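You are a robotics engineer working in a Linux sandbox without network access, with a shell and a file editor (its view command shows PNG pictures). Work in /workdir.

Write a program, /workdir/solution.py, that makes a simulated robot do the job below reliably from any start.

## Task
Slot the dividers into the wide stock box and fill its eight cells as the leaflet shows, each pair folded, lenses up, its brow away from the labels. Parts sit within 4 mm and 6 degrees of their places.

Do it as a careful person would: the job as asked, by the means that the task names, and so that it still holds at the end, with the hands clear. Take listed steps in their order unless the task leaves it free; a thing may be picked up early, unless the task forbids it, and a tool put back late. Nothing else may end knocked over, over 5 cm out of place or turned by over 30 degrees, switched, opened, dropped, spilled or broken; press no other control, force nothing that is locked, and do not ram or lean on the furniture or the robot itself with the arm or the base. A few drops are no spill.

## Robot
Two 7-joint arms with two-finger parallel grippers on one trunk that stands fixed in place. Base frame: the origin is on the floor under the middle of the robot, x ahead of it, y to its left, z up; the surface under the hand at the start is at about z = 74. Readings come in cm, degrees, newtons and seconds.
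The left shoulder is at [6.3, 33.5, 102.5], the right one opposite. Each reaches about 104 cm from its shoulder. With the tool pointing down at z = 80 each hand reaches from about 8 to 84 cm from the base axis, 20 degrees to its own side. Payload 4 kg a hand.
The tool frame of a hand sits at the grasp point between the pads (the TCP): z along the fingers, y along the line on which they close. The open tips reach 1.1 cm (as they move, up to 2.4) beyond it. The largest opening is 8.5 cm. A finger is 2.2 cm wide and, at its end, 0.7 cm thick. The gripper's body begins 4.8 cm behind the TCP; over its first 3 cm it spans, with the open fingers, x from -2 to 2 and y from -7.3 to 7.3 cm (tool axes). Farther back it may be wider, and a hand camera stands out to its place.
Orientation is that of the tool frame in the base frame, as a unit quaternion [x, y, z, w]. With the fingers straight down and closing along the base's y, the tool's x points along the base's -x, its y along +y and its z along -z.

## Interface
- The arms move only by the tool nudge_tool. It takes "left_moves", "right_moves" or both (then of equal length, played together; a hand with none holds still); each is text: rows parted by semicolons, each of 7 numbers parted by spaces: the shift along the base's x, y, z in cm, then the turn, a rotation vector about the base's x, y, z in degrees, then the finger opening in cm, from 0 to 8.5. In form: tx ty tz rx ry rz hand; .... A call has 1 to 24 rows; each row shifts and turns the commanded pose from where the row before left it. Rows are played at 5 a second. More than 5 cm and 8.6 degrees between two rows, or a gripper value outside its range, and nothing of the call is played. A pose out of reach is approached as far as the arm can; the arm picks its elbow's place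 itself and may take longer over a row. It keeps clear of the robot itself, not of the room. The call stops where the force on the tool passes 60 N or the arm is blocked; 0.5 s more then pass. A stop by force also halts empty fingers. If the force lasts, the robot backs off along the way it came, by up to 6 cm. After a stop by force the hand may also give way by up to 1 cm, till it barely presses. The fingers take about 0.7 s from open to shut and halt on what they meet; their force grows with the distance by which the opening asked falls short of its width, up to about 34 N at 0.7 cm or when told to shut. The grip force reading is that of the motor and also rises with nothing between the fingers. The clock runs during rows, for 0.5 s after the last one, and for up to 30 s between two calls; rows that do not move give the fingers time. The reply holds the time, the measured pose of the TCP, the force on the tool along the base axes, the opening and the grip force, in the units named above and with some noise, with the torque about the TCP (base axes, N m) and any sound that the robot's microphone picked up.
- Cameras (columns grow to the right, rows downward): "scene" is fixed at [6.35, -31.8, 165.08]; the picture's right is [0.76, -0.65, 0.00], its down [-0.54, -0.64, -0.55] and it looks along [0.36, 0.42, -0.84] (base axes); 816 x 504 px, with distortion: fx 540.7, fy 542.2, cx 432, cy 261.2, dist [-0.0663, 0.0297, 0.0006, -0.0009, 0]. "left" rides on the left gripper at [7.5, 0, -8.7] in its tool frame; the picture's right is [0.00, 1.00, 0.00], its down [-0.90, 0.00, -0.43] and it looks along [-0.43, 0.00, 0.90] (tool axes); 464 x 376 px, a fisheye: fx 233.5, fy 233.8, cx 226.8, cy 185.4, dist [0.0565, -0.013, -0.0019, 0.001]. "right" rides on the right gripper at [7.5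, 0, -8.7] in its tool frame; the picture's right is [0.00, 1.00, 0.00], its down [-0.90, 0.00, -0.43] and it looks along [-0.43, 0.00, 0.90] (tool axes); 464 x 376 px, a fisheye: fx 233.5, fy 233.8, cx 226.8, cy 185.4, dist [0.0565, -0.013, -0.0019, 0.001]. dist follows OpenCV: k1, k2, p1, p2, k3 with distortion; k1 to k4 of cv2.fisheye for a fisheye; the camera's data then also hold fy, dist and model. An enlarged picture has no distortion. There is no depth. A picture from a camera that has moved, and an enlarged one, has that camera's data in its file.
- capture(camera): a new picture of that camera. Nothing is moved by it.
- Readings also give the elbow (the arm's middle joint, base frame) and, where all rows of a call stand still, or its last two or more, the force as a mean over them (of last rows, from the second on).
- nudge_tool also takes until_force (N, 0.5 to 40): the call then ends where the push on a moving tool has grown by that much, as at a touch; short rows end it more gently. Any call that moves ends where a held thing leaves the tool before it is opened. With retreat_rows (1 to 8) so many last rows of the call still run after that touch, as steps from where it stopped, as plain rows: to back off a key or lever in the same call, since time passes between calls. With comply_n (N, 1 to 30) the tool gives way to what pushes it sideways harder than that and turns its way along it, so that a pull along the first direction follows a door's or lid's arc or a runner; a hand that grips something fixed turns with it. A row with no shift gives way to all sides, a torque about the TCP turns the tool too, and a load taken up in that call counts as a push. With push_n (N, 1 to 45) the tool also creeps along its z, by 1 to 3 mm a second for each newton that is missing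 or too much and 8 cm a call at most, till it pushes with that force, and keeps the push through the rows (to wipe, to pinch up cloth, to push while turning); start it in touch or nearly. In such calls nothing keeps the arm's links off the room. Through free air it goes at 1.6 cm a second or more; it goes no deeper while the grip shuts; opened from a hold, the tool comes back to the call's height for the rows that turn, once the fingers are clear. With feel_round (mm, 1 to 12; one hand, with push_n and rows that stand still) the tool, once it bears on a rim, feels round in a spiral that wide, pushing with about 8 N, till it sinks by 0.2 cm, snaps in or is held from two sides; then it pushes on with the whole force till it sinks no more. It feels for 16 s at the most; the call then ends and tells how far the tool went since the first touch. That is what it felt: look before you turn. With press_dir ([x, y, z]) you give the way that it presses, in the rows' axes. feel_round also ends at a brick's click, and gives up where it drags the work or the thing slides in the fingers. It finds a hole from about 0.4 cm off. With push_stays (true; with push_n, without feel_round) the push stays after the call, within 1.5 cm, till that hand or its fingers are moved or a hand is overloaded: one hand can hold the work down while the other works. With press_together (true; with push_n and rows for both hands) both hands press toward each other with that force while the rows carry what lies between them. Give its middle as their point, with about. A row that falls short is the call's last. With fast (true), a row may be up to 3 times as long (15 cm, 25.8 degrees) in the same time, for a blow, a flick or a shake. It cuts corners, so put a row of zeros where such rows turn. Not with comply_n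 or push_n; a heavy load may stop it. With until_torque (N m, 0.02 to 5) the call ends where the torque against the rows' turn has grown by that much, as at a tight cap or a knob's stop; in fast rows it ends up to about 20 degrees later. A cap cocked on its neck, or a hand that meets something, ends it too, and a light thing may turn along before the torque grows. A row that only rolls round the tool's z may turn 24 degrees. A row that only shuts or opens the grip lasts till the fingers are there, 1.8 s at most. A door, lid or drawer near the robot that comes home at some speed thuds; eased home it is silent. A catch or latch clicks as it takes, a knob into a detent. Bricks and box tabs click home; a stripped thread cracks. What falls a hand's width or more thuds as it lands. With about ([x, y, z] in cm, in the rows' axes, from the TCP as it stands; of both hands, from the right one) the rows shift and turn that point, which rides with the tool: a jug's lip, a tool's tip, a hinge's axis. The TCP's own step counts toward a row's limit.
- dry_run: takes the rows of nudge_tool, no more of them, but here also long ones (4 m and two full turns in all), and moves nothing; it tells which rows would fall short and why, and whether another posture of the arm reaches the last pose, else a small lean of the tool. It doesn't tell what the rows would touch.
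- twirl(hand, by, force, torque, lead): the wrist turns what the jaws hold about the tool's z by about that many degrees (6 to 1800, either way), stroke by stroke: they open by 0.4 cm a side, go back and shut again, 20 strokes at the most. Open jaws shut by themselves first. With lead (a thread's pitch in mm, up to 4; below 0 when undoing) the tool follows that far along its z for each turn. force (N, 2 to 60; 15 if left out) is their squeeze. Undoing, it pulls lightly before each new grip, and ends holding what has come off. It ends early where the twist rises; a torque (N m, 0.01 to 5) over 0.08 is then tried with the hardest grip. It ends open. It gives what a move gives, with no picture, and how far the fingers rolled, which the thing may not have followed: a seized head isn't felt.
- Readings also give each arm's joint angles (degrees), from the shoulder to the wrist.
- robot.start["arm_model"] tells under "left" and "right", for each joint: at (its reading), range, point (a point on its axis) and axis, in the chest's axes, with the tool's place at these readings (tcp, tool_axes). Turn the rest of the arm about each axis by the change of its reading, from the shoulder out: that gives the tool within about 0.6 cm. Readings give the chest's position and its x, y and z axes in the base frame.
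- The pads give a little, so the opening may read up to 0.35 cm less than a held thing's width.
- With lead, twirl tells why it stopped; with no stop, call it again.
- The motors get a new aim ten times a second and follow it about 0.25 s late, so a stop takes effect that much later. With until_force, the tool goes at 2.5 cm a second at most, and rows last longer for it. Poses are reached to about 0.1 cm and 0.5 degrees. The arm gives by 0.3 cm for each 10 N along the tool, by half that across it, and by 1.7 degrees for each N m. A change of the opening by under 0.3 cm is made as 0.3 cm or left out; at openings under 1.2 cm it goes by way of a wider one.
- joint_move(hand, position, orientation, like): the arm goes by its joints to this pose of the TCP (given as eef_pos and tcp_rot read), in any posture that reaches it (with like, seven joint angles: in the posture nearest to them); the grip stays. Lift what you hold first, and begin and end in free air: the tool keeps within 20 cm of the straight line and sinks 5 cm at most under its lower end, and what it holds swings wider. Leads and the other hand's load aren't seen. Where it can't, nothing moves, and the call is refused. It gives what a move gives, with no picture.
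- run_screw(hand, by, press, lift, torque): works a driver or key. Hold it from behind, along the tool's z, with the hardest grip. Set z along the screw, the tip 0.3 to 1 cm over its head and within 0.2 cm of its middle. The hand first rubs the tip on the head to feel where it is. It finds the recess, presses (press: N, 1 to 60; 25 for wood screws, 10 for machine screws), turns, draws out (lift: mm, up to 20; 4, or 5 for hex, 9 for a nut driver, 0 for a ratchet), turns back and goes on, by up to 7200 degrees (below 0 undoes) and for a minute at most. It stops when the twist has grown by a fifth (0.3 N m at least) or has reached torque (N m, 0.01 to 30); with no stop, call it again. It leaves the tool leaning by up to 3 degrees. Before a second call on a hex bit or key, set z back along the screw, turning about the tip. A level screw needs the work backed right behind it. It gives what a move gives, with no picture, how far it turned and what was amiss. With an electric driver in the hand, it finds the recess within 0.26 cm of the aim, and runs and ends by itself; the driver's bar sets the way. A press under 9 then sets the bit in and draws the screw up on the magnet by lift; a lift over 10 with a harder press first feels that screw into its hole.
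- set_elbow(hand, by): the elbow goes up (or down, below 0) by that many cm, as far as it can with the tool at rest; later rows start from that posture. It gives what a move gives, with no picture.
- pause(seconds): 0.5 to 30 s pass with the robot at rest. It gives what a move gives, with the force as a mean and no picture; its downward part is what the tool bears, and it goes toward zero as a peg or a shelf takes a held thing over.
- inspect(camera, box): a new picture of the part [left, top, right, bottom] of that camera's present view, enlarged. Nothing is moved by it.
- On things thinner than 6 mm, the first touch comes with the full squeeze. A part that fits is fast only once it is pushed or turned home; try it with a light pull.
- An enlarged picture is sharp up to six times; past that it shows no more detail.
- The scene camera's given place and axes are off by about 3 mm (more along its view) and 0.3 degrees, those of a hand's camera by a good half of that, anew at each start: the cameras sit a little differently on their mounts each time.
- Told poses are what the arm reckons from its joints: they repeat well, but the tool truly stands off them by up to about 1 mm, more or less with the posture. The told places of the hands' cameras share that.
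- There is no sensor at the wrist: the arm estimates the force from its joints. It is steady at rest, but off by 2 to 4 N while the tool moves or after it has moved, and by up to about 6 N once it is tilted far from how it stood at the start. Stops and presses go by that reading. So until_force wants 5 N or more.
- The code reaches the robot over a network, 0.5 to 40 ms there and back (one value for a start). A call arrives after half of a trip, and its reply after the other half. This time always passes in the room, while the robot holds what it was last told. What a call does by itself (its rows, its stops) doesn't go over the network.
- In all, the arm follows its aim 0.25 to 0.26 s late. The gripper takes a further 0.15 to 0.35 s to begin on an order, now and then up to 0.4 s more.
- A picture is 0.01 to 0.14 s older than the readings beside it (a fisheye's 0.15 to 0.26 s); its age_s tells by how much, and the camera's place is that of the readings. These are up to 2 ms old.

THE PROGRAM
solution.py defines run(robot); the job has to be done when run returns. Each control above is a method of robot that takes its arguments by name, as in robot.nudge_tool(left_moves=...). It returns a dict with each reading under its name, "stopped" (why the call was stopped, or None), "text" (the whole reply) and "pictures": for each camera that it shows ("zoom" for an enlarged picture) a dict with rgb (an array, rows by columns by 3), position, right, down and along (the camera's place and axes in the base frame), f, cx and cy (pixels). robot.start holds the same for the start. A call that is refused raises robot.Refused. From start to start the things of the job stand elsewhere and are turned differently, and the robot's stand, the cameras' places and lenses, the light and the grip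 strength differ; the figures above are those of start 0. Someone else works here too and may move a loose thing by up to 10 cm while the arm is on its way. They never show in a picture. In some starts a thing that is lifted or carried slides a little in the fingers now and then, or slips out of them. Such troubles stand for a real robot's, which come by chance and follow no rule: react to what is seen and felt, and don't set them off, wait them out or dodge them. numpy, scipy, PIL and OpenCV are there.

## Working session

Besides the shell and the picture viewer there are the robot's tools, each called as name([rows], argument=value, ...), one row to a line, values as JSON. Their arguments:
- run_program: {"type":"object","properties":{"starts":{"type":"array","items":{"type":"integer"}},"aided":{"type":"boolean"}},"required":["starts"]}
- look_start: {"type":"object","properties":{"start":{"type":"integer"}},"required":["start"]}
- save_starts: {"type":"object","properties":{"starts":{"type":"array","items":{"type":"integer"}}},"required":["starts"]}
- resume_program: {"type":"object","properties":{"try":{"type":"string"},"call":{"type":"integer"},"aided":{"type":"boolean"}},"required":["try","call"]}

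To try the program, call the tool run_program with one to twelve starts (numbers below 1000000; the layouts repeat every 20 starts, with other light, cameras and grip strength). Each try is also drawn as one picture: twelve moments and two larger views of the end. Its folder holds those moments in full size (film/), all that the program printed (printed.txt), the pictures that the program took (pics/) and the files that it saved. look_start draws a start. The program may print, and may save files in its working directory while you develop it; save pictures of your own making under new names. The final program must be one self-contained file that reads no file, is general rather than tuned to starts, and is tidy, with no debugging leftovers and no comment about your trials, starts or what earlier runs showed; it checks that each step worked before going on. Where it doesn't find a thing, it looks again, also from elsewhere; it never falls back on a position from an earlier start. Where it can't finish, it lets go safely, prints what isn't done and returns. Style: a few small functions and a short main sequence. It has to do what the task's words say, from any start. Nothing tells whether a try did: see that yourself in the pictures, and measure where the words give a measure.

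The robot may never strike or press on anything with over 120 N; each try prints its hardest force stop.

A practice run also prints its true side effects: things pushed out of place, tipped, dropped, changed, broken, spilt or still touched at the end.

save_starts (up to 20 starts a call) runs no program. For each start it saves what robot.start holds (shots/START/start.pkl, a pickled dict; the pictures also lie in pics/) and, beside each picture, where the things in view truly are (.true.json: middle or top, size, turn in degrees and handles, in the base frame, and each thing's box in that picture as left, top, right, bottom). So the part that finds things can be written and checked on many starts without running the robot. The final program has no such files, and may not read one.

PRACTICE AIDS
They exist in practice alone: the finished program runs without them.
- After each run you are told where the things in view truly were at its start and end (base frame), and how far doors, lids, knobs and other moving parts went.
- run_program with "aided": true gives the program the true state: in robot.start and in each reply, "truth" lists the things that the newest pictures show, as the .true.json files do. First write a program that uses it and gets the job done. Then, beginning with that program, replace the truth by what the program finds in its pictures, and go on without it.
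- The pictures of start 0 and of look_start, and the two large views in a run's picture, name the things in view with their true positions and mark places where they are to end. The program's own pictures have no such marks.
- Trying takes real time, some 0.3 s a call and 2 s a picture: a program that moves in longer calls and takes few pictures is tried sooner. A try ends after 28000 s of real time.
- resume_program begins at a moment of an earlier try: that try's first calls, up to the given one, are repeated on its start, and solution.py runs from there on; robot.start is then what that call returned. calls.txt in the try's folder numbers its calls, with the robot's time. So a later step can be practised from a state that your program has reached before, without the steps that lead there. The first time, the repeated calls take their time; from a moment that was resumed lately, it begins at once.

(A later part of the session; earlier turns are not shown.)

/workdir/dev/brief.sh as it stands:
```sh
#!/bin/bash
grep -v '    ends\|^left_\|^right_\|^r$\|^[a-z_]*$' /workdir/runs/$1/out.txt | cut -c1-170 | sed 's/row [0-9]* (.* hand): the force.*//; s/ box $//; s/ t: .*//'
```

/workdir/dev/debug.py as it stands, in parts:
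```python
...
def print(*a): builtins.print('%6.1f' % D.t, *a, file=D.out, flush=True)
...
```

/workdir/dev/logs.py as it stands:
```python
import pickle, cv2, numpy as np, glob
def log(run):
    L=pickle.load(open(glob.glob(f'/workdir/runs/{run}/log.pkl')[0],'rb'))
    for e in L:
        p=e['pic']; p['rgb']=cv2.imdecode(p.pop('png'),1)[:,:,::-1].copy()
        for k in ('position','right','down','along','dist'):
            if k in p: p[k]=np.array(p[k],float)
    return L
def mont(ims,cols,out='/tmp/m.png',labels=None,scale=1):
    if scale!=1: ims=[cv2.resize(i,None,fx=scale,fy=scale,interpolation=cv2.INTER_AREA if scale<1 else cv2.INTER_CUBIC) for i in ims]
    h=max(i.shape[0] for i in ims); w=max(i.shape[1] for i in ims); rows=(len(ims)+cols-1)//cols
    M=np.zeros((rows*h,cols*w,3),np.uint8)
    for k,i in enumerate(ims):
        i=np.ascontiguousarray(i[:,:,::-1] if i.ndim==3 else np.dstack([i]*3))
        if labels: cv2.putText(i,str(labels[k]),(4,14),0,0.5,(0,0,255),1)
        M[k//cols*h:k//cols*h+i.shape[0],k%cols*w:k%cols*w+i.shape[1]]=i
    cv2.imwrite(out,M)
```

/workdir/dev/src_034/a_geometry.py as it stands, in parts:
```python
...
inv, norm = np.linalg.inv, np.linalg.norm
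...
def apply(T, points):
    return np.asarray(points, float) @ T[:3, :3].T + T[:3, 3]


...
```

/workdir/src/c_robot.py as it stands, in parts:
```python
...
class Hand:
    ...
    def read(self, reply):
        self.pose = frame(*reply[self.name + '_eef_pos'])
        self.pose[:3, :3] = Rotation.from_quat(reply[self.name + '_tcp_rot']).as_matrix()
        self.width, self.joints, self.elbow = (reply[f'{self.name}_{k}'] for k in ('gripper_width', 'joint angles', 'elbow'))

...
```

run_program(starts=[161,163,164,171,175,173,176,178,180,182], aided=true)

```text
start 161: the program ran to its end; ended at 492 s after 496 calls; force stops 0; side effects: none; picture: runs/037_start161/film.png
truly, at the start (base frame, cm): brown divider middle [53.0, -39.7, 77.0], turned 0.0 degrees; white divider middle [65.1, -1.3, 77.0], turned -90.0 degrees; brown divider middle [53.0, -43.2, 77.0], turned 0.0 degrees; white divider middle [68.2, -1.3, 77.0], turned -90.0 degrees; brown divider middle [53.0, -46.7, 77.0], turned 0.0 degrees; white divider middle [71.3, -1.3, 77.0], turned -90.0 degrees; red sunglasses middle [67.3, -28.1, 76.2], turned -94.0 degrees; yellow sunglasses middle [42.4, 25.5, 76.2], turned -94.0 degrees; green sunglasses middle [50.7, -28.1, 76.2], turned -96.0 degrees; blue sunglasses middle [59.0, 25.5, 76.2], turned -96.0 degrees; red reading glasses middle [73.7, 29.6, 75.4], turned 81.0 degrees; yellow reading glasses middle [59.1, -28.1, 76.2], turned -88.0 degrees; green reading glasses middle [50.8, 25.5, 76.2], turned -88.0 degrees; blue reading glasses middle [42.5, -28.1, 76.2], turned -85.0 degrees; right temple arm middle [51.3, 26.1, 75.7], turned to 87.6 degrees (shut 88.0, open 0.0); left temple arm middle [51.3, 25.1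, 75.1], turned to 85.0 degrees (shut 85.0, open 0.0)
truly, at the end (base frame, cm): brown divider middle [50.5, -8.2, 78.5], turned -10.0 degrees; white divider middle [65.1, -1.3, 77.0], turned -90.0 degrees; brown divider middle [53.0, -43.2, 77.0], turned 0.0 degrees; white divider middle [68.2, -1.3, 77.0], turned -90.0 degrees; brown divider middle [53.0, -46.7, 77.0], turned 0.0 degrees; white divider middle [71.3, -1.3, 77.0], turned -90.0 degrees; red sunglasses middle [67.3, -28.1, 76.2], turned -94.0 degrees; yellow sunglasses middle [42.4, 25.5, 76.2], turned -94.0 degrees; green sunglasses middle [50.8, -28.0, 76.2], turned -97.0 degrees; blue sunglasses middle [59.0, 25.5, 76.2], turned -96.0 degrees; red reading glasses middle [73.7, 29.7, 75.4], turned 81.0 degrees; yellow reading glasses middle [59.0, -27.9, 76.2], turned -86.0 degrees; green reading glasses middle [50.8, 25.5, 76.2], turned -88.0 degrees; blue reading glasses middle [42.5, -28.1, 76.2], turned -85.0 degrees; right temple arm middle [43.2, 26.0, 75.7], turned to 87.6 degrees (shut 88.0, open 0.0); left temple arm middle [43.0, -28.5, 75.1], turned to 85.0 degrees (shut 85.0, open 0.0)
truly, parts that move: right temple arm turns from 88 (shut) to 0 (open) degrees: 87.6 at the start, 87.6 to 87.7 on the way, 87.6 at the end; left temple arm turns from 85 (shut) to 0 (open) degrees: 85 at the start, 84.9 to 85 on the way, 85 at the end; right temple arm turns from 88 (shut) to 0 (open) degrees: 87.6 at the start, 87.6 to 87.6 on the way, 87.6 at the end; right temple arm turns from 88 (shut) to 0 (open) degrees: 87.6 at the start, 87.6 to 87.6 on the way, 87.6 at the end; right temple arm turns from 88 (shut) to 0 (open) degrees: 87.6 at the start, 87.6 to 87.6 on the way, 87.6 at the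 end; left temple arm turns from 85 (shut) to 0 (open) degrees: 85 at the start, 85 to 85 on the way, 85 at the end; left temple arm turns from 85 (shut) to 0 (open) degrees: 85 at the start, 85 to 85 on the way, 85 at the end; right temple arm turns from 88 (shut) to 0 (open) degrees: 87.6 at the start, 87.6 to 87.6 on the way, 87.6 at the end

start 163: the program ran to its end; ended at 302 s after 233 calls; force stops 0; side effects: none; picture: runs/037_start163/film.png
truly, at the start (base frame, cm): brown divider middle [38.0, -39.7, 77.0], turned 0.0 degrees; white divider middle [50.1, -1.3, 77.0], turned -90.0 degrees; brown divider middle [38.0, -43.2, 77.0], turned 0.0 degrees; white divider middle [53.2, -1.3, 77.0], turned -90.0 degrees; brown divider middle [38.0, -46.7, 77.0], turned 0.0 degrees; white divider middle [56.3, -1.3, 77.0], turned -90.0 degrees; red sunglasses middle [52.3, -28.1, 76.2], turned -94.0 degrees; yellow sunglasses middle [27.4, 25.5, 76.2], turned -94.0 degrees; green sunglasses middle [35.7, -28.1, 76.2], turned -96.0 degrees; blue sunglasses middle [44.0, 25.5, 76.2], turned -96.0 degrees; red reading glasses middle [52.4, 25.5, 76.2], turned -85.0 degrees; yellow reading glasses middle [44.1, -28.1, 76.2], turned -88.0 degrees; green reading glasses middle [35.8, 25.5, 76.2], turned -88.0 degrees; blue reading glasses middle [27.5, -28.1, 76.2], turned -85.0 degrees; right temple arm middle [52.8, 26.1, 75.7], turned to 87.6 degrees (shut 88.0, open 0.0); left temple arm middle [52.9, 25.1, 75.1], turned to 85.0 degrees (shut 85.0, open 0.0)
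truly, at the end (base frame, cm): brown divider middle [34.9, 13.6, 77.4], turned 0.0 degrees; white divider middle [50.1, -1.3, 77.0], turned -90.0 degrees; brown divider middle [34.8, -1.3, 77.4], turned 0.0 degrees; white divider middle [53.2, -1.3, 77.0], turned -90.0 degrees; brown divider middle [34.7, -16.2, 77.4], turned 180.0 degrees; white divider middle [56.3, -1.3, 77.0], turned -90.0 degrees; red sunglasses middle [52.3, -28.1, 76.2], turned -94.0 degrees; yellow sunglasses middle [27.4, 25.5, 76.2], turned -94.0 degrees; green sunglasses middle [35.7, -28.1, 76.2], turned -96.0 degrees; blue sunglasses middle [44.0, 25.5, 76.2], turned -96.0 degrees; red reading glasses middle [52.4, 25.5, 76.2], turned -85.0 degrees; yellow reading glasses middle [44.1, -28.1, 76.2], turned -88.0 degrees; green reading glasses middle [35.8, 25.5, 76.2], turned -88.0 degrees; blue reading glasses middle [27.5, -28.1, 76.2], turned -85.0 degrees; right temple arm middle [27.9, -27.5, 75.7], turned to 87.6 degrees (shut 88.0, open 0.0); left temple arm middle [28.0, -28.5, 75.1], turned to 85.0 degrees (shut 85.0, open 0.0)
truly, parts that move: right temple arm turns from 88 (shut) to 0 (open) degrees: 87.6 at the start, 87.6 to 87.7 on the way, 87.6 at the end; left temple arm turns from 85 (shut) to 0 (open) degrees: 85 at the start, 85 to 85 on the way, 85 at the end; right temple arm turns from 88 (shut) to 0 (open) degrees: 87.6 at the start, 87.6 to 87.7 on the way, 87.7 at the end; right temple arm turns from 88 (shut) to 0 (open) degrees: 87.6 at the start, 87.6 to 87.6 on the way, 87.6 at the end; right temple arm turns from 88 (shut) to 0 (open) degrees: 87.6 at the start, 87.6 to 87.6 on the way, 87.6 at the end; left temple arm turns from 85 (shut) to 0 (open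) degrees: 85 at the start, 85 to 85 on the way, 85 at the end; left temple arm turns from 85 (shut) to 0 (open) degrees: 85 at the start, 85 to 85 on the way, 85 at the end; right temple arm turns from 88 (shut) to 0 (open) degrees: 87.6 at the start, 87.6 to 87.6 on the way, 87.6 at the end

start 164: the program ran to its end; ended at 331 s after 311 calls; force stops 0; side effects: none; picture: runs/037_start164/film.png
truly, at the start (base frame, cm): brown divider middle [54.9, -39.4, 77.0], turned 12.0 degrees; white divider middle [58.8, 0.7, 77.0], turned -78.0 degrees; brown divider middle [55.7, -42.8, 77.0], turned 12.0 degrees; white divider middle [61.8, 1.3, 77.0], turned -78.0 degrees; brown divider middle [56.4, -46.2, 77.0], turned 12.0 degrees; white divider middle [64.8, 2.0, 77.0], turned -78.0 degrees; red sunglasses middle [66.5, -25.1, 76.2], turned -82.0 degrees; yellow sunglasses middle [31.0, 22.2, 76.2], turned -82.0 degrees; green sunglasses middle [50.3, -28.5, 76.2], turned -84.0 degrees; blue sunglasses middle [47.2, 25.6, 76.2], turned -84.0 degrees; red reading glasses middle [69.5, 32.3, 75.3], turned -138.0 degrees; yellow reading glasses middle [58.4, -26.8, 76.2], turned -76.0 degrees; green reading glasses middle [39.2, 23.9, 76.2], turned -76.0 degrees; blue reading glasses middle [42.2, -30.2, 76.2], turned -73.0 degrees; right temple arm middle [42.5, -29.6, 75.7], turned to 87.6 degrees (shut 88.0, open 0.0); left temple arm middle [42.8, -30.5, 75.1], turned to 85.0 degrees (shut 85.0, open 0.0)
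truly, at the end (base frame, cm): brown divider middle [41.0, 12.5, 77.4], turned 12.0 degrees; white divider middle [58.8, 0.7, 77.0], turned -78.0 degrees; brown divider middle [44.1, -2.1, 77.4], turned -168.0 degrees; white divider middle [61.8, 1.3, 77.0], turned -78.0 degrees; brown divider middle [56.4, -46.2, 77.0], turned 12.0 degrees; white divider middle [64.8, 2.0, 77.0], turned -78.0 degrees; red sunglasses middle [66.5, -25.1, 76.2], turned -82.0 degrees; yellow sunglasses middle [31.0, 22.2, 76.2], turned -82.0 degrees; green sunglasses middle [50.3, -28.5, 76.2], turned -84.0 degrees; blue sunglasses middle [47.2, 25.6, 76.2], turned -84.0 degrees; red reading glasses middle [69.5, 32.3, 75.3], turned -138.0 degrees; yellow reading glasses middle [58.4, -26.8, 76.2], turned -76.0 degrees; green reading glasses middle [39.2, 23.9, 76.2], turned -76.0 degrees; blue reading glasses middle [42.2, -30.2, 76.2], turned -73.0 degrees; wide stock box middle [44.1, -2.1, 76.6], turned -78.0 degrees; stock box board middle [50.0, -6.5, 75.0], turned -78.0 degrees
truly, parts that move: right temple arm turns from 88 (shut) to 0 (open) degrees: 87.6 at the start, 87.6 to 87.6 on the way, 87.6 at the end; left temple arm turns from 85 (shut) to 0 (open) degrees: 85 at the start, 85 to 85 on the way, 85 at the end; right temple arm turns from 88 (shut) to 0 (open) degrees: 87.6 at the start, 87.6 to 87.6 on the way, 87.6 at the end; right temple arm turns from 88 (shut) to 0 (open) degrees: 87.6 at the start, 87.6 to 87.6 on the way, 87.6 at the end; left temple arm turns from 85 (shut) to 0 (open) degrees: 85 at the start, 85 to 85 on the way, 85 at the end; left temple arm turns from 85 (shut) to 0 (open) degrees: 85 at the start, 85 to 85 on the way, 85 at the end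; left temple arm turns from 85 (shut) to 0 (open) degrees: 85 at the start, 85 to 85 on the way, 85 at the end; right temple arm turns from 88 (shut) to 0 (open) degrees: 87.6 at the start, 87.6 to 87.6 on the way, 87.6 at the end

start 171: the program ran to its end; ended at 436 s after 462 calls; force stops 0; side effects: none; picture: runs/037_start171/film.png
truly, at the start (base frame, cm): brown divider middle [58.0, -24.7, 77.0], turned 0.0 degrees; white divider middle [70.1, 13.7, 77.0], turned -90.0 degrees; brown divider middle [58.0, -28.2, 77.0], turned 0.0 degrees; white divider middle [73.2, 13.7, 77.0], turned -90.0 degrees; brown divider middle [58.0, -31.7, 77.0], turned 0.0 degrees; white divider middle [76.3, 13.7, 77.0], turned -90.0 degrees; red sunglasses middle [72.3, -13.1, 76.2], turned -94.0 degrees; yellow sunglasses middle [47.4, 40.5, 76.2], turned -94.0 degrees; green sunglasses middle [55.7, -13.1, 76.2], turned -96.0 degrees; blue sunglasses middle [64.0, 40.5, 76.2], turned -96.0 degrees; red reading glasses middle [82.7, 38.0, 75.3], turned 11.0 degrees; yellow reading glasses middle [64.1, -13.1, 76.2], turned -88.0 degrees; green reading glasses middle [55.8, 40.5, 76.2], turned -88.0 degrees; blue reading glasses middle [47.5, -13.1, 76.2], turned -85.0 degrees; right temple arm middle [47.9, -12.5, 75.7], turned to 87.6 degrees (shut 88.0, open 0.0); left temple arm middle [48.0, -13.5, 75.1], turned to 85.0 degrees (shut 85.0, open 0.0)
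truly, at the end (base frame, cm): brown divider middle [56.8, -5.9, 76.8], turned 0.0 degrees; white divider middle [70.1, 13.7, 77.0], turned -90.0 degrees; brown divider middle [58.0, -28.2, 77.0], turned 0.0 degrees; white divider middle [73.2, 13.7, 77.0], turned -90.0 degrees; brown divider middle [58.0, -31.7, 77.0], turned 0.0 degrees; white divider middle [76.3, 13.7, 77.0], turned -90.0 degrees; red sunglasses middle [72.3, -13.1, 76.2], turned -94.0 degrees; yellow sunglasses middle [47.4, 40.5, 76.2], turned -94.0 degrees; green sunglasses middle [55.7, -13.1, 76.2], turned -96.0 degrees; blue sunglasses middle [64.0, 40.5, 76.2], turned -96.0 degrees; red reading glasses middle [82.7, 38.0, 75.3], turned 11.0 degrees; yellow reading glasses middle [64.1, -13.1, 76.2], turned -88.0 degrees; green reading glasses middle [55.8, 40.5, 76.2], turned -88.0 degrees; blue reading glasses middle [47.5, -13.1, 76.2], turned -85.0 degrees; right temple arm middle [48.2, 41.0, 75.7], turned to 87.6 degrees (shut 88.0, open 0.0); left temple arm middle [48.2, 40.0, 75.1], turned to 85.0 degrees (shut 85.0, open 0.0)
truly, parts that move: right temple arm turns from 88 (shut) to 0 (open) degrees: 87.6 at the start, 87.6 to 87.6 on the way, 87.6 at the end; left temple arm turns from 85 (shut) to 0 (open) degrees: 85 at the start, 85 to 85 on the way, 85 at the end; right temple arm turns from 88 (shut) to 0 (open) degrees: 87.6 at the start, 87.6 to 87.6 on the way, 87.6 at the end; right temple arm turns from 88 (shut) to 0 (open) degrees: 87.6 at the start, 87.6 to 87.6 on the way, 87.6 at the end; right temple arm turns from 88 (shut) to 0 (open) degrees: 87.6 at the start, 87.6 to 87.6 on the way, 87.6 at the end; right temple arm turns from 88 (shut) to 0 (open) degrees: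 87.6 at the start, 87.6 to 87.6 on the way, 87.6 at the end; left temple arm turns from 85 (shut) to 0 (open) degrees: 85 at the start, 85 to 85 on the way, 85 at the end; left temple arm turns from 85 (shut) to 0 (open) degrees: 85 at the start, 85 to 85 on the way, 85 at the end

start 175: the program ran to its end; ended at 219 s after 170 calls; force stops 0; side effects: none; picture: runs/037_start175/film.png
truly, at the start (base frame, cm): brown divider middle [59.9, -44.4, 77.0], turned 12.0 degrees; white divider middle [63.8, -4.3, 77.0], turned -78.0 degrees; brown divider middle [60.7, -47.8, 77.0], turned 12.0 degrees; white divider middle [66.8, -3.7, 77.0], turned -78.0 degrees; brown divider middle [61.4, -51.2, 77.0], turned 12.0 degrees; white divider middle [69.8, -3.0, 77.0], turned -78.0 degrees; red sunglasses middle [71.5, -30.1, 76.2], turned -82.0 degrees; yellow sunglasses middle [36.0, 17.2, 76.2], turned -82.0 degrees; green sunglasses middle [55.3, -33.5, 76.2], turned -84.0 degrees; blue sunglasses middle [52.2, 20.6, 76.2], turned -84.0 degrees; red reading glasses middle [72.7, 21.4, 75.3], turned -109.0 degrees; yellow reading glasses middle [63.4, -31.8, 76.2], turned -76.0 degrees; green reading glasses middle [44.2, 18.9, 76.2], turned -76.0 degrees; blue reading glasses middle [47.2, -35.2, 76.2], turned -73.0 degrees; right temple arm middle [47.5, -34.6, 75.7], turned to 87.6 degrees (shut 88.0, open 0.0); left temple arm middle [47.8, -35.5, 75.1], turned to 85.0 degrees (shut 85.0, open 0.0)
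truly, at the end (base frame, cm): brown divider middle [46.3, 7.5, 77.4], turned -168.0 degrees; white divider middle [63.8, -4.3, 77.0], turned -78.0 degrees; brown divider middle [60.7, -47.8, 77.0], turned 12.0 degrees; white divider middle [66.8, -3.7, 77.0], turned -78.0 degrees; brown divider middle [61.4, -51.2, 77.0], turned 12.0 degrees; white divider middle [69.8, -3.0, 77.0], turned -78.0 degrees; red sunglasses middle [71.5, -30.1, 76.2], turned -82.0 degrees; yellow sunglasses middle [36.0, 17.2, 76.2], turned -82.0 degrees; green sunglasses middle [55.3, -33.5, 76.2], turned -84.0 degrees; blue sunglasses middle [52.2, 20.6, 76.2], turned -84.0 degrees; red reading glasses middle [72.7, 21.4, 75.3], turned -109.0 degrees; yellow reading glasses middle [63.4, -31.8, 76.2], turned -76.0 degrees; green reading glasses middle [44.2, 18.9, 76.2], turned -76.0 degrees; blue reading glasses middle [47.2, -35.2, 76.2], turned -73.0 degrees; left temple arm middle [36.9, 16.9, 75.1], turned to 85.0 degrees (shut 85.0, open 0.0); right temple arm middle [36.7, 17.8, 75.7], turned to 87.6 degrees (shut 88.0, open 0.0)
truly, parts that move: right temple arm turns from 88 (shut) to 0 (open) degrees: 87.6 at the start, 87.6 to 87.6 on the way, 87.6 at the end; left temple arm turns from 85 (shut) to 0 (open) degrees: 85 at the start, 85 to 85 on the way, 85 at the end; right temple arm turns from 88 (shut) to 0 (open) degrees: 87.6 at the start, 87.6 to 87.6 on the way, 87.6 at the end; right temple arm turns from 88 (shut) to 0 (open) degrees: 87.6 at the start, 87.6 to 87.6 on the way, 87.6 at the end; right temple arm turns from 88 (shut) to 0 (open) degrees: 87.6 at the start, 87.6 to 87.6 on the way, 87.6 at the end; left temple arm turns from 85 (shut) to 0 (open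) degrees: 85 at the start, 85 to 85 on the way, 85 at the end; left temple arm turns from 85 (shut) to 0 (open) degrees: 85 at the start, 85 to 85 on the way, 85 at the end; left temple arm turns from 85 (shut) to 0 (open) degrees: 85 at the start, 85 to 85 on the way, 85 at the end

start 173: the program ran to its end; ended at 471 s after 398 calls; force stops 0; side effects: none; picture: runs/037_start173/film.png
truly, at the start (base frame, cm): brown divider middle [48.0, -39.7, 77.0], turned 0.0 degrees; white divider middle [60.1, -1.3, 77.0], turned -90.0 degrees; brown divider middle [48.0, -43.2, 77.0], turned 0.0 degrees; white divider middle [63.2, -1.3, 77.0], turned -90.0 degrees; brown divider middle [48.0, -46.7, 77.0], turned 0.0 degrees; white divider middle [66.3, -1.3, 77.0], turned -90.0 degrees; red sunglasses middle [62.3, -28.1, 76.2], turned -94.0 degrees; yellow sunglasses middle [37.4, 25.5, 76.2], turned -94.0 degrees; green sunglasses middle [45.7, -28.1, 76.2], turned -96.0 degrees; blue sunglasses middle [54.0, 25.5, 76.2], turned -96.0 degrees; red reading glasses middle [62.4, 25.5, 76.2], turned -85.0 degrees; yellow reading glasses middle [54.1, -28.1, 76.2], turned -88.0 degrees; green reading glasses middle [45.8, 25.5, 76.2], turned -88.0 degrees; blue reading glasses middle [37.5, -28.1, 76.2], turned -85.0 degrees; right temple arm middle [54.6, -27.5, 75.7], turned to 87.6 degrees (shut 88.0, open 0.0); left temple arm middle [54.6, -28.5, 75.1], turned to 85.0 degrees (shut 85.0, open 0.0)
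truly, at the end (base frame, cm): brown divider middle [45.0, 13.6, 77.4], turned 0.0 degrees; white divider middle [60.1, -1.3, 77.0], turned -90.0 degrees; brown divider middle [45.0, -1.3, 77.4], turned 0.0 degrees; white divider middle [63.2, -1.3, 77.0], turned -90.0 degrees; brown divider middle [44.9, -16.3, 77.4], turned 0.0 degrees; white divider middle [66.3, -1.3, 77.0], turned -90.0 degrees; red sunglasses middle [62.3, -28.1, 76.2], turned -94.0 degrees; yellow sunglasses middle [37.4, 25.5, 76.2], turned -94.0 degrees; green sunglasses middle [45.7, -28.1, 76.2], turned -96.0 degrees; blue sunglasses middle [54.0, 25.5, 76.2], turned -96.0 degrees; red reading glasses middle [62.4, 25.5, 76.2], turned -85.0 degrees; yellow reading glasses middle [54.1, -28.1, 76.2], turned -88.0 degrees; green reading glasses middle [45.8, 25.5, 76.2], turned -88.0 degrees; blue reading glasses middle [37.5, -28.1, 76.2], turned -85.0 degrees; right temple arm middle [37.9, -27.5, 75.7], turned to 87.6 degrees (shut 88.0, open 0.0); left temple arm middle [38.0, -28.5, 75.1], turned to 85.0 degrees (shut 85.0, open 0.0)
truly, parts that move: right temple arm turns from 88 (shut) to 0 (open) degrees: 87.6 at the start, 87.6 to 87.6 on the way, 87.6 at the end; left temple arm turns from 85 (shut) to 0 (open) degrees: 85 at the start, 85 to 85 on the way, 85 at the end; right temple arm turns from 88 (shut) to 0 (open) degrees: 87.6 at the start, 87.6 to 87.6 on the way, 87.6 at the end; right temple arm turns from 88 (shut) to 0 (open) degrees: 87.6 at the start, 87.6 to 87.6 on the way, 87.6 at the end; right temple arm turns from 88 (shut) to 0 (open) degrees: 87.6 at the start, 87.6 to 87.6 on the way, 87.6 at the end; right temple arm turns from 88 (shut) to 0 (open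) degrees: 87.6 at the start, 87.6 to 87.6 on the way, 87.6 at the end; left temple arm turns from 85 (shut) to 0 (open) degrees: 85 at the start, 85 to 85 on the way, 85 at the end; left temple arm turns from 85 (shut) to 0 (open) degrees: 85 at the start, 85 to 85 on the way, 85 at the end

start 176: the program ran to its end; ended at 530 s after 525 calls; force stops 0; side effects: none; picture: runs/037_start176/film.png
truly, at the start (base frame, cm): brown divider middle [58.0, -34.7, 77.0], turned 0.0 degrees; white divider middle [70.1, 3.7, 77.0], turned -90.0 degrees; brown divider middle [58.0, -38.2, 77.0], turned 0.0 degrees; white divider middle [73.2, 3.7, 77.0], turned -90.0 degrees; brown divider middle [58.0, -41.7, 77.0], turned 0.0 degrees; white divider middle [76.3, 3.7, 77.0], turned -90.0 degrees; red sunglasses middle [72.3, -23.1, 76.2], turned -94.0 degrees; yellow sunglasses middle [47.4, 30.5, 76.2], turned -94.0 degrees; green sunglasses middle [55.7, -23.1, 76.2], turned -96.0 degrees; blue sunglasses middle [64.0, 30.5, 76.2], turned -96.0 degrees; red reading glasses middle [72.4, 30.5, 76.2], turned -85.0 degrees; yellow reading glasses middle [64.1, -23.1, 76.2], turned -88.0 degrees; green reading glasses middle [55.8, 30.5, 76.2], turned -88.0 degrees; blue reading glasses middle [47.5, -23.1, 76.2], turned -85.0 degrees; right temple arm middle [56.2, 31.1, 75.7], turned to 87.6 degrees (shut 88.0, open 0.0); left temple arm middle [56.3, 30.1, 75.1], turned to 85.0 degrees (shut 85.0, open 0.0)
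truly, at the end (base frame, cm): brown divider middle [54.9, 19.0, 77.4], turned 0.0 degrees; white divider middle [70.1, 3.7, 77.0], turned -90.0 degrees; brown divider middle [55.0, 4.0, 77.4], turned 0.0 degrees; white divider middle [73.2, 3.7, 77.0], turned -90.0 degrees; brown divider middle [57.4, -35.6, 77.0], turned 0.0 degrees; white divider middle [76.3, 3.7, 77.0], turned -90.0 degrees; red sunglasses middle [72.3, -23.1, 76.2], turned -94.0 degrees; yellow sunglasses middle [47.4, 30.5, 76.2], turned -94.0 degrees; green sunglasses middle [55.7, -23.1, 76.2], turned -96.0 degrees; blue sunglasses middle [64.0, 30.5, 76.2], turned -96.0 degrees; red reading glasses middle [72.4, 30.5, 76.2], turned -85.0 degrees; yellow reading glasses middle [64.1, -23.1, 76.2], turned -88.0 degrees; green reading glasses middle [55.8, 30.5, 76.2], turned -88.0 degrees; blue reading glasses middle [47.5, -23.1, 76.2], turned -85.0 degrees; left temple arm middle [48.0, -23.5, 75.1], turned to 85.0 degrees (shut 85.0, open 0.0); right temple arm middle [47.9, -22.5, 75.7], turned to 87.6 degrees (shut 88.0, open 0.0)
truly, parts that move: right temple arm turns from 88 (shut) to 0 (open) degrees: 87.6 at the start, 87.6 to 87.6 on the way, 87.6 at the end; left temple arm turns from 85 (shut) to 0 (open) degrees: 85 at the start, 85 to 85 on the way, 85 at the end; right temple arm turns from 88 (shut) to 0 (open) degrees: 87.6 at the start, 87.6 to 87.6 on the way, 87.6 at the end; right temple arm turns from 88 (shut) to 0 (open) degrees: 87.6 at the start, 87.6 to 87.6 on the way, 87.6 at the end; right temple arm turns from 88 (shut) to 0 (open) degrees: 87.6 at the start, 87.6 to 87.6 on the way, 87.6 at the end; right temple arm turns from 88 (shut) to 0 (open) degrees: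 87.6 at the start, 87.6 to 87.6 on the way, 87.6 at the end; right temple arm turns from 88 (shut) to 0 (open) degrees: 87.6 at the start, 87.6 to 87.6 on the way, 87.6 at the end; right temple arm turns from 88 (shut) to 0 (open) degrees: 87.6 at the start, 87.6 to 87.6 on the way, 87.6 at the end

start 178: the program ran to its end; ended at 224 s after 161 calls; force stops 0; side effects: none; picture: runs/037_start178/film.png
truly, at the start (base frame, cm): brown divider middle [43.0, -29.7, 77.0], turned 0.0 degrees; white divider middle [55.1, 8.7, 77.0], turned -90.0 degrees; brown divider middle [43.0, -33.2, 77.0], turned 0.0 degrees; white divider middle [58.2, 8.7, 77.0], turned -90.0 degrees; brown divider middle [43.0, -36.7, 77.0], turned 0.0 degrees; white divider middle [61.3, 8.7, 77.0], turned -90.0 degrees; red sunglasses middle [57.3, -18.1, 76.2], turned -94.0 degrees; yellow sunglasses middle [32.4, 35.5, 76.2], turned -94.0 degrees; green sunglasses middle [40.7, -18.1, 76.2], turned -96.0 degrees; blue sunglasses middle [49.0, 35.5, 76.2], turned -96.0 degrees; red reading glasses middle [65.9, 36.5, 75.6], turned -130.0 degrees; yellow reading glasses middle [49.1, -18.1, 76.2], turned -88.0 degrees; green reading glasses middle [40.8, 35.5, 76.2], turned -88.0 degrees; blue reading glasses middle [32.5, -18.1, 76.2], turned -85.0 degrees; right temple arm middle [41.2, 36.1, 75.7], turned to 87.6 degrees (shut 88.0, open 0.0); left temple arm middle [41.3, 35.1, 75.1], turned to 85.0 degrees (shut 85.0, open 0.0)
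truly, at the end (base frame, cm): brown divider middle [40.3, 23.6, 77.4], turned 0.0 degrees; white divider middle [55.1, 8.7, 77.0], turned -90.0 degrees; brown divider middle [43.0, -31.1, 76.2], turned 0.0 degrees; white divider middle [58.2, 8.7, 77.0], turned -90.0 degrees; brown divider middle [43.0, -36.7, 77.0], turned 0.0 degrees; white divider middle [61.3, 8.7, 77.0], turned -90.0 degrees; red sunglasses middle [57.3, -18.1, 76.2], turned -94.0 degrees; yellow sunglasses middle [32.4, 35.5, 76.2], turned -94.0 degrees; green sunglasses middle [40.7, -18.1, 76.2], turned -96.0 degrees; blue sunglasses middle [49.0, 35.5, 76.2], turned -96.0 degrees; red reading glasses middle [65.9, 36.5, 75.6], turned -130.0 degrees; yellow reading glasses middle [49.1, -18.1, 76.2], turned -88.0 degrees; green reading glasses middle [40.8, 35.5, 76.2], turned -88.0 degrees; blue reading glasses middle [32.5, -18.1, 76.2], turned -85.0 degrees; right temple arm middle [41.2, 36.1, 75.7], turned to 87.6 degrees (shut 88.0, open 0.0); right temple arm middle [41.6, -17.6, 75.7], turned to 87.6 degrees (shut 88.0, open 0.0)
truly, parts that move: right temple arm turns from 88 (shut) to 0 (open) degrees: 87.6 at the start, 87.6 to 87.6 on the way, 87.6 at the end; left temple arm turns from 85 (shut) to 0 (open) degrees: 85 at the start, 85 to 85 on the way, 85 at the end; right temple arm turns from 88 (shut) to 0 (open) degrees: 87.6 at the start, 87.6 to 87.6 on the way, 87.6 at the end; right temple arm turns from 88 (shut) to 0 (open) degrees: 87.6 at the start, 87.6 to 87.6 on the way, 87.6 at the end; left temple arm turns from 85 (shut) to 0 (open) degrees: 85 at the start, 85 to 85 on the way, 85 at the end; left temple arm turns from 85 (shut) to 0 (open) degrees: 85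 at the start, 85 to 85 on the way, 85 at the end; right temple arm turns from 88 (shut) to 0 (open) degrees: 87.6 at the start, 87.6 to 87.6 on the way, 87.6 at the end

start 180: the program ran to its end; ended at 533 s after 505 calls; force stops 0; side effects: none; picture: runs/037_start180/film.png
truly, at the start (base frame, cm): brown divider middle [48.0, -24.7, 77.0], turned 0.0 degrees; white divider middle [60.1, 13.7, 77.0], turned -90.0 degrees; brown divider middle [48.0, -28.2, 77.0], turned 0.0 degrees; white divider middle [63.2, 13.7, 77.0], turned -90.0 degrees; brown divider middle [48.0, -31.7, 77.0], turned 0.0 degrees; white divider middle [66.3, 13.7, 77.0], turned -90.0 degrees; red sunglasses middle [62.3, -13.1, 76.2], turned -94.0 degrees; yellow sunglasses middle [37.4, 40.5, 76.2], turned -94.0 degrees; green sunglasses middle [45.7, -13.1, 76.2], turned -96.0 degrees; blue sunglasses middle [54.0, 40.5, 76.2], turned -96.0 degrees; red reading glasses middle [62.4, 40.5, 76.2], turned -85.0 degrees; yellow reading glasses middle [54.1, -13.1, 76.2], turned -88.0 degrees; green reading glasses middle [45.8, 40.5, 76.2], turned -88.0 degrees; blue reading glasses middle [37.5, -13.1, 76.2], turned -85.0 degrees; right temple arm middle [54.6, -12.5, 75.7], turned to 87.6 degrees (shut 88.0, open 0.0); left temple arm middle [54.6, -13.5, 75.1], turned to 85.0 degrees (shut 85.0, open 0.0)
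truly, at the end (base frame, cm): brown divider middle [45.2, 28.8, 77.4], turned 0.0 degrees; white divider middle [60.1, 13.7, 77.0], turned -90.0 degrees; brown divider middle [46.1, -3.9, 76.9], turned 0.0 degrees; white divider middle [63.2, 13.7, 77.0], turned -90.0 degrees; brown divider middle [48.0, -31.7, 77.0], turned 0.0 degrees; white divider middle [66.3, 13.7, 77.0], turned -90.0 degrees; red sunglasses middle [62.3, -13.1, 76.2], turned -94.0 degrees; yellow sunglasses middle [37.4, 40.5, 76.2], turned -94.0 degrees; green sunglasses middle [45.7, -13.1, 76.2], turned -96.0 degrees; blue sunglasses middle [54.0, 40.5, 76.2], turned -96.0 degrees; red reading glasses middle [62.3, 40.5, 76.2], turned -85.0 degrees; yellow reading glasses middle [54.1, -13.1, 76.2], turned -88.0 degrees; green reading glasses middle [45.7, 40.5, 76.2], turned -88.0 degrees; blue reading glasses middle [37.5, -13.1, 76.2], turned -85.0 degrees; right temple arm middle [38.2, 41.0, 75.7], turned to 87.6 degrees (shut 88.0, open 0.0); left temple arm middle [38.0, -13.5, 75.1], turned to 85.0 degrees (shut 85.0, open 0.0)
truly, parts that move: right temple arm turns from 88 (shut) to 0 (open) degrees: 87.6 at the start, 87.6 to 87.6 on the way, 87.6 at the end; left temple arm turns from 85 (shut) to 0 (open) degrees: 85 at the start, 85 to 85 on the way, 85 at the end; right temple arm turns from 88 (shut) to 0 (open) degrees: 87.6 at the start, 87.6 to 87.6 on the way, 87.6 at the end; right temple arm turns from 88 (shut) to 0 (open) degrees: 87.6 at the start, 87.6 to 87.6 on the way, 87.6 at the end; right temple arm turns from 88 (shut) to 0 (open) degrees: 87.6 at the start, 87.6 to 87.6 on the way, 87.6 at the end; right temple arm turns from 88 (shut) to 0 (open)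 degrees: 87.6 at the start, 87.6 to 87.6 on the way, 87.6 at the end; left temple arm turns from 85 (shut) to 0 (open) degrees: 85 at the start, 85 to 85 on the way, 85 at the end; left temple arm turns from 85 (shut) to 0 (open) degrees: 85 at the start, 85 to 85 on the way, 85 at the end

start 182: the program ran to its end; ended at 399 s after 319 calls; force stops 0; side effects: none; picture: runs/037_start182/film.png
truly, at the start (base frame, cm): brown divider middle [38.0, -34.7, 77.0], turned 0.0 degrees; white divider middle [50.1, 3.7, 77.0], turned -90.0 degrees; brown divider middle [38.0, -38.2, 77.0], turned 0.0 degrees; white divider middle [53.2, 3.7, 77.0], turned -90.0 degrees; brown divider middle [38.0, -41.7, 77.0], turned 0.0 degrees; white divider middle [56.3, 3.7, 77.0], turned -90.0 degrees; red sunglasses middle [52.3, -23.1, 76.2], turned -94.0 degrees; yellow sunglasses middle [27.4, 30.5, 76.2], turned -94.0 degrees; green sunglasses middle [35.7, -23.1, 76.2], turned -96.0 degrees; blue sunglasses middle [44.0, 30.5, 76.2], turned -96.0 degrees; red reading glasses middle [52.4, 30.5, 76.2], turned -85.0 degrees; yellow reading glasses middle [44.1, -23.1, 76.2], turned -88.0 degrees; green reading glasses middle [35.8, 30.5, 76.2], turned -88.0 degrees; blue reading glasses middle [27.5, -23.1, 76.2], turned -85.0 degrees; right temple arm middle [52.8, 31.1, 75.7], turned to 87.6 degrees (shut 88.0, open 0.0); right temple arm middle [44.9, 31.0, 75.7], turned to 87.6 degrees (shut 88.0, open 0.0)
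truly, at the end (base frame, cm): brown divider middle [34.9, 18.5, 77.4], turned 0.0 degrees; white divider middle [50.1, 3.7, 77.0], turned -90.0 degrees; brown divider middle [34.8, 3.6, 77.4], turned 0.0 degrees; white divider middle [53.2, 3.7, 77.0], turned -90.0 degrees; brown divider middle [34.8, -11.3, 77.4], turned 180.0 degrees; white divider middle [56.3, 3.7, 77.0], turned -90.0 degrees; red sunglasses middle [52.3, -23.1, 76.2], turned -94.0 degrees; yellow sunglasses middle [27.4, 30.5, 76.2], turned -94.0 degrees; green sunglasses middle [35.7, -23.1, 76.2], turned -96.0 degrees; blue sunglasses middle [44.0, 30.5, 76.2], turned -96.0 degrees; red reading glasses middle [52.3, 30.5, 76.2], turned -85.0 degrees; yellow reading glasses middle [44.1, -22.9, 76.2], turned -88.0 degrees; green reading glasses middle [35.7, 30.5, 76.2], turned -88.0 degrees; blue reading glasses middle [27.5, -23.1, 76.2], turned -85.0 degrees; right temple arm middle [27.9, -22.5, 75.7], turned to 87.6 degrees (shut 88.0, open 0.0); left temple arm middle [28.0, -23.5, 75.1], turned to 85.0 degrees (shut 85.0, open 0.0)
truly, parts that move: right temple arm turns from 88 (shut) to 0 (open) degrees: 87.6 at the start, 87.6 to 87.6 on the way, 87.6 at the end; right temple arm turns from 88 (shut) to 0 (open) degrees: 87.6 at the start, 87.6 to 87.6 on the way, 87.6 at the end; right temple arm turns from 88 (shut) to 0 (open) degrees: 87.6 at the start, 87.6 to 87.6 on the way, 87.6 at the end; right temple arm turns from 88 (shut) to 0 (open) degrees: 87.6 at the start, 87.6 to 87.6 on the way, 87.6 at the end; right temple arm turns from 88 (shut) to 0 (open) degrees: 87.6 at the start, 87.6 to 87.7 on the way, 87.6 at the end; left temple arm turns from 85 (shut) to 0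 (open) degrees: 85 at the start, 85 to 85 on the way, 85 at the end; right temple arm turns from 88 (shut) to 0 (open) degrees: 87.6 at the start, 87.6 to 87.6 on the way, 87.6 at the end; left temple arm turns from 85 (shut) to 0 (open) degrees: 85 at the start, 85 to 85 on the way, 85 at the end
```

```bash
cd /workdir; for s in 161 163 164 171 173 175 176 178 180 182; do echo "### $s"; dev/brief.sh 037_start$s | sed -n '/DROP/,$p' | grep -v 'survey\|calibrated\|set_elbow\|joint_move\|divider at\|real\|CAP\|box support' | cut -c1-115 | head -11; done; python - <<'E'
exec(open('/workdir/dev/com.py').read())
for s in (161,171,176,178,180):
    L=log('037_start%d'%s); e=[e for e in L if e['tag'] in('survey','find_fallen')][-1]
    seen={}
    for e in L[-14:]:
        for t in e['truth']:
            if t['name']=='brown divider' and t['tilt']>3: seen[tuple(np.round(t['centre']))]=(apply(inv(e['box']),t['centre']).round(1),t['yaw'],t['tilt'],t['foot_top_z'])
    print(s,list(seen.values()))
E
```

```text
### 161
  79.2   DROP row 1 of 14
  79.2 left brown divider: INJECTED drop
 139.2   fallen [2.88 -31.21 -1.37] y axis [0.12 0.99 0.07] [53.4, -32.5, 76.7] [53.46 -32.51 76.94]
 139.2   handover right shift 3.0 shown [50.56 -8.30 78.61] [0.99 -0.12 -0.00] RELAY
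 143.4     stop call 121 right [56.49, -32.96, 78.66] F [-0.5, 0.0, 2.2] w 5.28 
 144.5     stop call 122 right [56.5, -32.95, 78.65] F [-0.7, -1.0, 2.4] w 5.28 
 144.5     feel left 0.53 w 5.28
 146.9     stop call 123 right [56.7, -32.88, 79.17] F [0.3, 0.7, 2.9] w 0.0 row 3 (right hand): the held thing lef
 148.8 left brown divider: the fingers did not close on it
 209.9 left brown divider: it is not to be seen
 257.9 left brown divider: it is not to be seen
### 163
 146.2   DROP row 6 of 9
 146.2 right brown divider: INJECTED drop
 220.7   fallen [2.79 -18.94 -0.23] y axis [-0.00 0.95 0.31] [37.9, -19.8, 77.9] [37.97 -19.91 78.15]
 220.7   handover left shift -6.0 shown [43.11 -0.95 97.38] [-0.94 -0.00 0.34] 
 231.2     took left 4.2 F [0.8, 1.6, 3.1]
 246.6     took right 0.32 F [0.3, -3.4, 0.6]
 261.1     stop call 200 right [37.95, -46.75, 80.6] F [-0.8, 0.8, 3.6] w 0.32 
### 164
 110.5   DROP row 8 of 11
 110.5 middle brown divider: INJECTED drop
 141.2 middle brown divider: the fingers did not close on it
 165.7   pressed
 193.8 middle brown divider: the fingers did not close on it
 253.2   fallen [0.58 -3.76 -1.09] y axis [-0.21 0.98 -0.01] [45.6, -5.5, 77.1] [45.62 -5.44 77.25]
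 253.2   handover left shift 6.0 shown [52.09 -0.21 97.34] [-0.92 -0.20 0.34] 
 266.2     took left 4.2 F [0.1, -1.0, 0.5]
 282.1     took right 0.36 F [-2.6, -2.6, 1.2]
 297.6     feel left 0.20 w 0.29
### 171
  81.7   DROP row 5 of 14
  81.7 left brown divider: INJECTED drop
 138.7 left brown divider: it is not to be seen
 183.9 left brown divider: it is not to be seen
 249.4 left brown divider: it is not to be seen
 305.0   fallen [1.27 -18.75 -0.32] y axis [-0.02 -0.82 -0.57] [56.8, -5.0, 76.3] [56.85 -4.97 77.86]
 305.0   handover right shift 6.0 shown [55.61 6.79 78.49] [-1.00 0.03 0.00] RELAY
 316.6 left brown divider: the fingers did not close on it
 365.6 left brown divider: it is not to be seen
 422.1 left brown divider: it is not to be seen
 432.8 The box is not finished: the left brown divider is not in its place.
### 173
 150.4   DROP row 1 of 9
 150.4 right brown divider: INJECTED drop
 215.2   fallen [3.18 -36.84 -2.37] y axis [0.01 0.94 -0.34] [48.3, -38.1, 75.9] [48.30 -38.01 75.95]
 215.2   handover right shift 9.0 shown [45.02 -8.18 78.62] [1.00 -0.01 -0.00] RELAY
 219.6     stop call 182 right [57.32, -37.81, 77.64] F [-1.3, -0.2, 1.1] w 5.33 
 220.7     stop call 183 right [57.32, -37.8, 77.59] F [-2.3, 0.2, 3.3] w 5.33 
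 220.7     feel left 0.63 w 5.33
 222.2     took right 1.92 F [-7.0, 0.7, 19.2]
 223.7     SHORT right [57.24 -37.79 85.33] [57.40 -37.87 86.47] [3 40 -0 89 19 54 -16] [53 4 38 55 -4]
 223.7 right brown divider: the right hand was stopped on its way
 228.6     stop call 188 right [57.38, -37.87, 81.77] F [-1.2, -0.3, -0.1] w 0.29 
### 175
  75.5   DROP row 10 of 14
  75.5 left brown divider: INJECTED drop
 136.1   fallen [0.48 5.17 -0.81] y axis [-0.18 0.98 -0.04] [49.0, -2.1, 77.1] [49.10 -2.04 77.45]
 136.1   handover left shift 9.0 shown [57.51 -5.59 97.26] [-0.92 -0.19 0.34] 
 149.6     took left 4.2 F [-0.1, 0.3, 1.5]
 165.8     took right 0.32 F [-0.5, -1.6, 0.1]
 179.7     stop call 135 right [59.54, -44.72, 80.71] F [1.4, -1.5, 1.5] w 0.29 
 181.3     stop call 136 right [59.52, -44.63, 80.68] F [0.7, -1.6, 0.0] w 0.29 
 181.3     feel left 1.39 w 0.29
 210.2     stop call 160 right [45.63, 7.07, 81.82] F [1.6, -0.6, 0.8] w 0.29 
### 176
 148.3   DROP row 0 of 8
 148.3 right brown divider: INJECTED drop
 210.9 right brown divider: it is not to be seen
 257.9 right brown divider: it is not to be seen
 329.5 right brown divider: it is not to be seen
 395.8 right brown divider: it is not to be seen
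 448.2 right brown divider: it is not to be seen
 523.8 right brown divider: it is not to be seen
 526.5 The box is not finished: the right brown divider is not in its place.
### 178
### 180
 123.1   DROP row 5 of 11
 123.1 middle brown divider: INJECTED drop
 187.7 middle brown divider: it is not to be seen
 251.0 middle brown divider: it is not to be seen
 318.2 middle brown divider: it is not to be seen
 387.2 middle brown divider: it is not to be seen
 459.7 middle brown divider: it is not to be seen
 527.4 middle brown divider: it is not to be seen
 529.3 The box is not finished: the middle brown divider is not in its place.
### 182
 162.4   DROP row 5 of 9
 162.4 right brown divider: INJECTED drop
 228.9   fallen [1.46 -21.37 -0.75] y axis [0.01 1.00 -0.04] [36.2, -17.7, 77.3] [36.37 -17.69 77.55]
 228.9   handover left shift 6.0 shown [42.92 3.68 97.30] [-0.94 0.00 0.34] 
 237.8     feel left 0.18 w 5.36
 239.8     took left 4.21 F [-2.8, -4.4, 6.7]
 241.1     stop call 198 left [42.32, -17.62, 86.48] F [-1.7, -0.8, 0.4] w 1.56 row 5 (left hand): the held thing l
 241.1 right brown divider: the left hand was stopped on its way
 317.4   fallen [1.68 -21.48 -0.35] y axis [0.02 1.00 -0.03] [36.6, -17.8, 77.3] [36.70 -17.81 77.94]
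 317.4   handover left shift 6.0 shown [43.00 3.68 97.28] [-0.94 -0.00 0.34] 
 328.3     took left 4.23 F [-1.7, -2.9, 2.8]
161 [(array([  2.8, -33.1,  -1.8]), -10.0, 79, [75.2, 77.5]), (array([-0. , -7.1,  0.3]), -10.0, 90, [78.4, 78.7])]
171 [(array([  1.3, -18.1,  -1.4]), 0.0, 31, [74.9, 78.6])]
176 [(array([  2. , -39.8,  -1.2]), 0.0, 5, [74.9, 79.1])]
178 [(array([  2.3, -40. ,  -2.3]), 0.0, 90, [76.1, 76.4])]
180 [(array([  0.8, -17.8,  -1.5]), 0.0, 24, [74.9, 78.9])]
```

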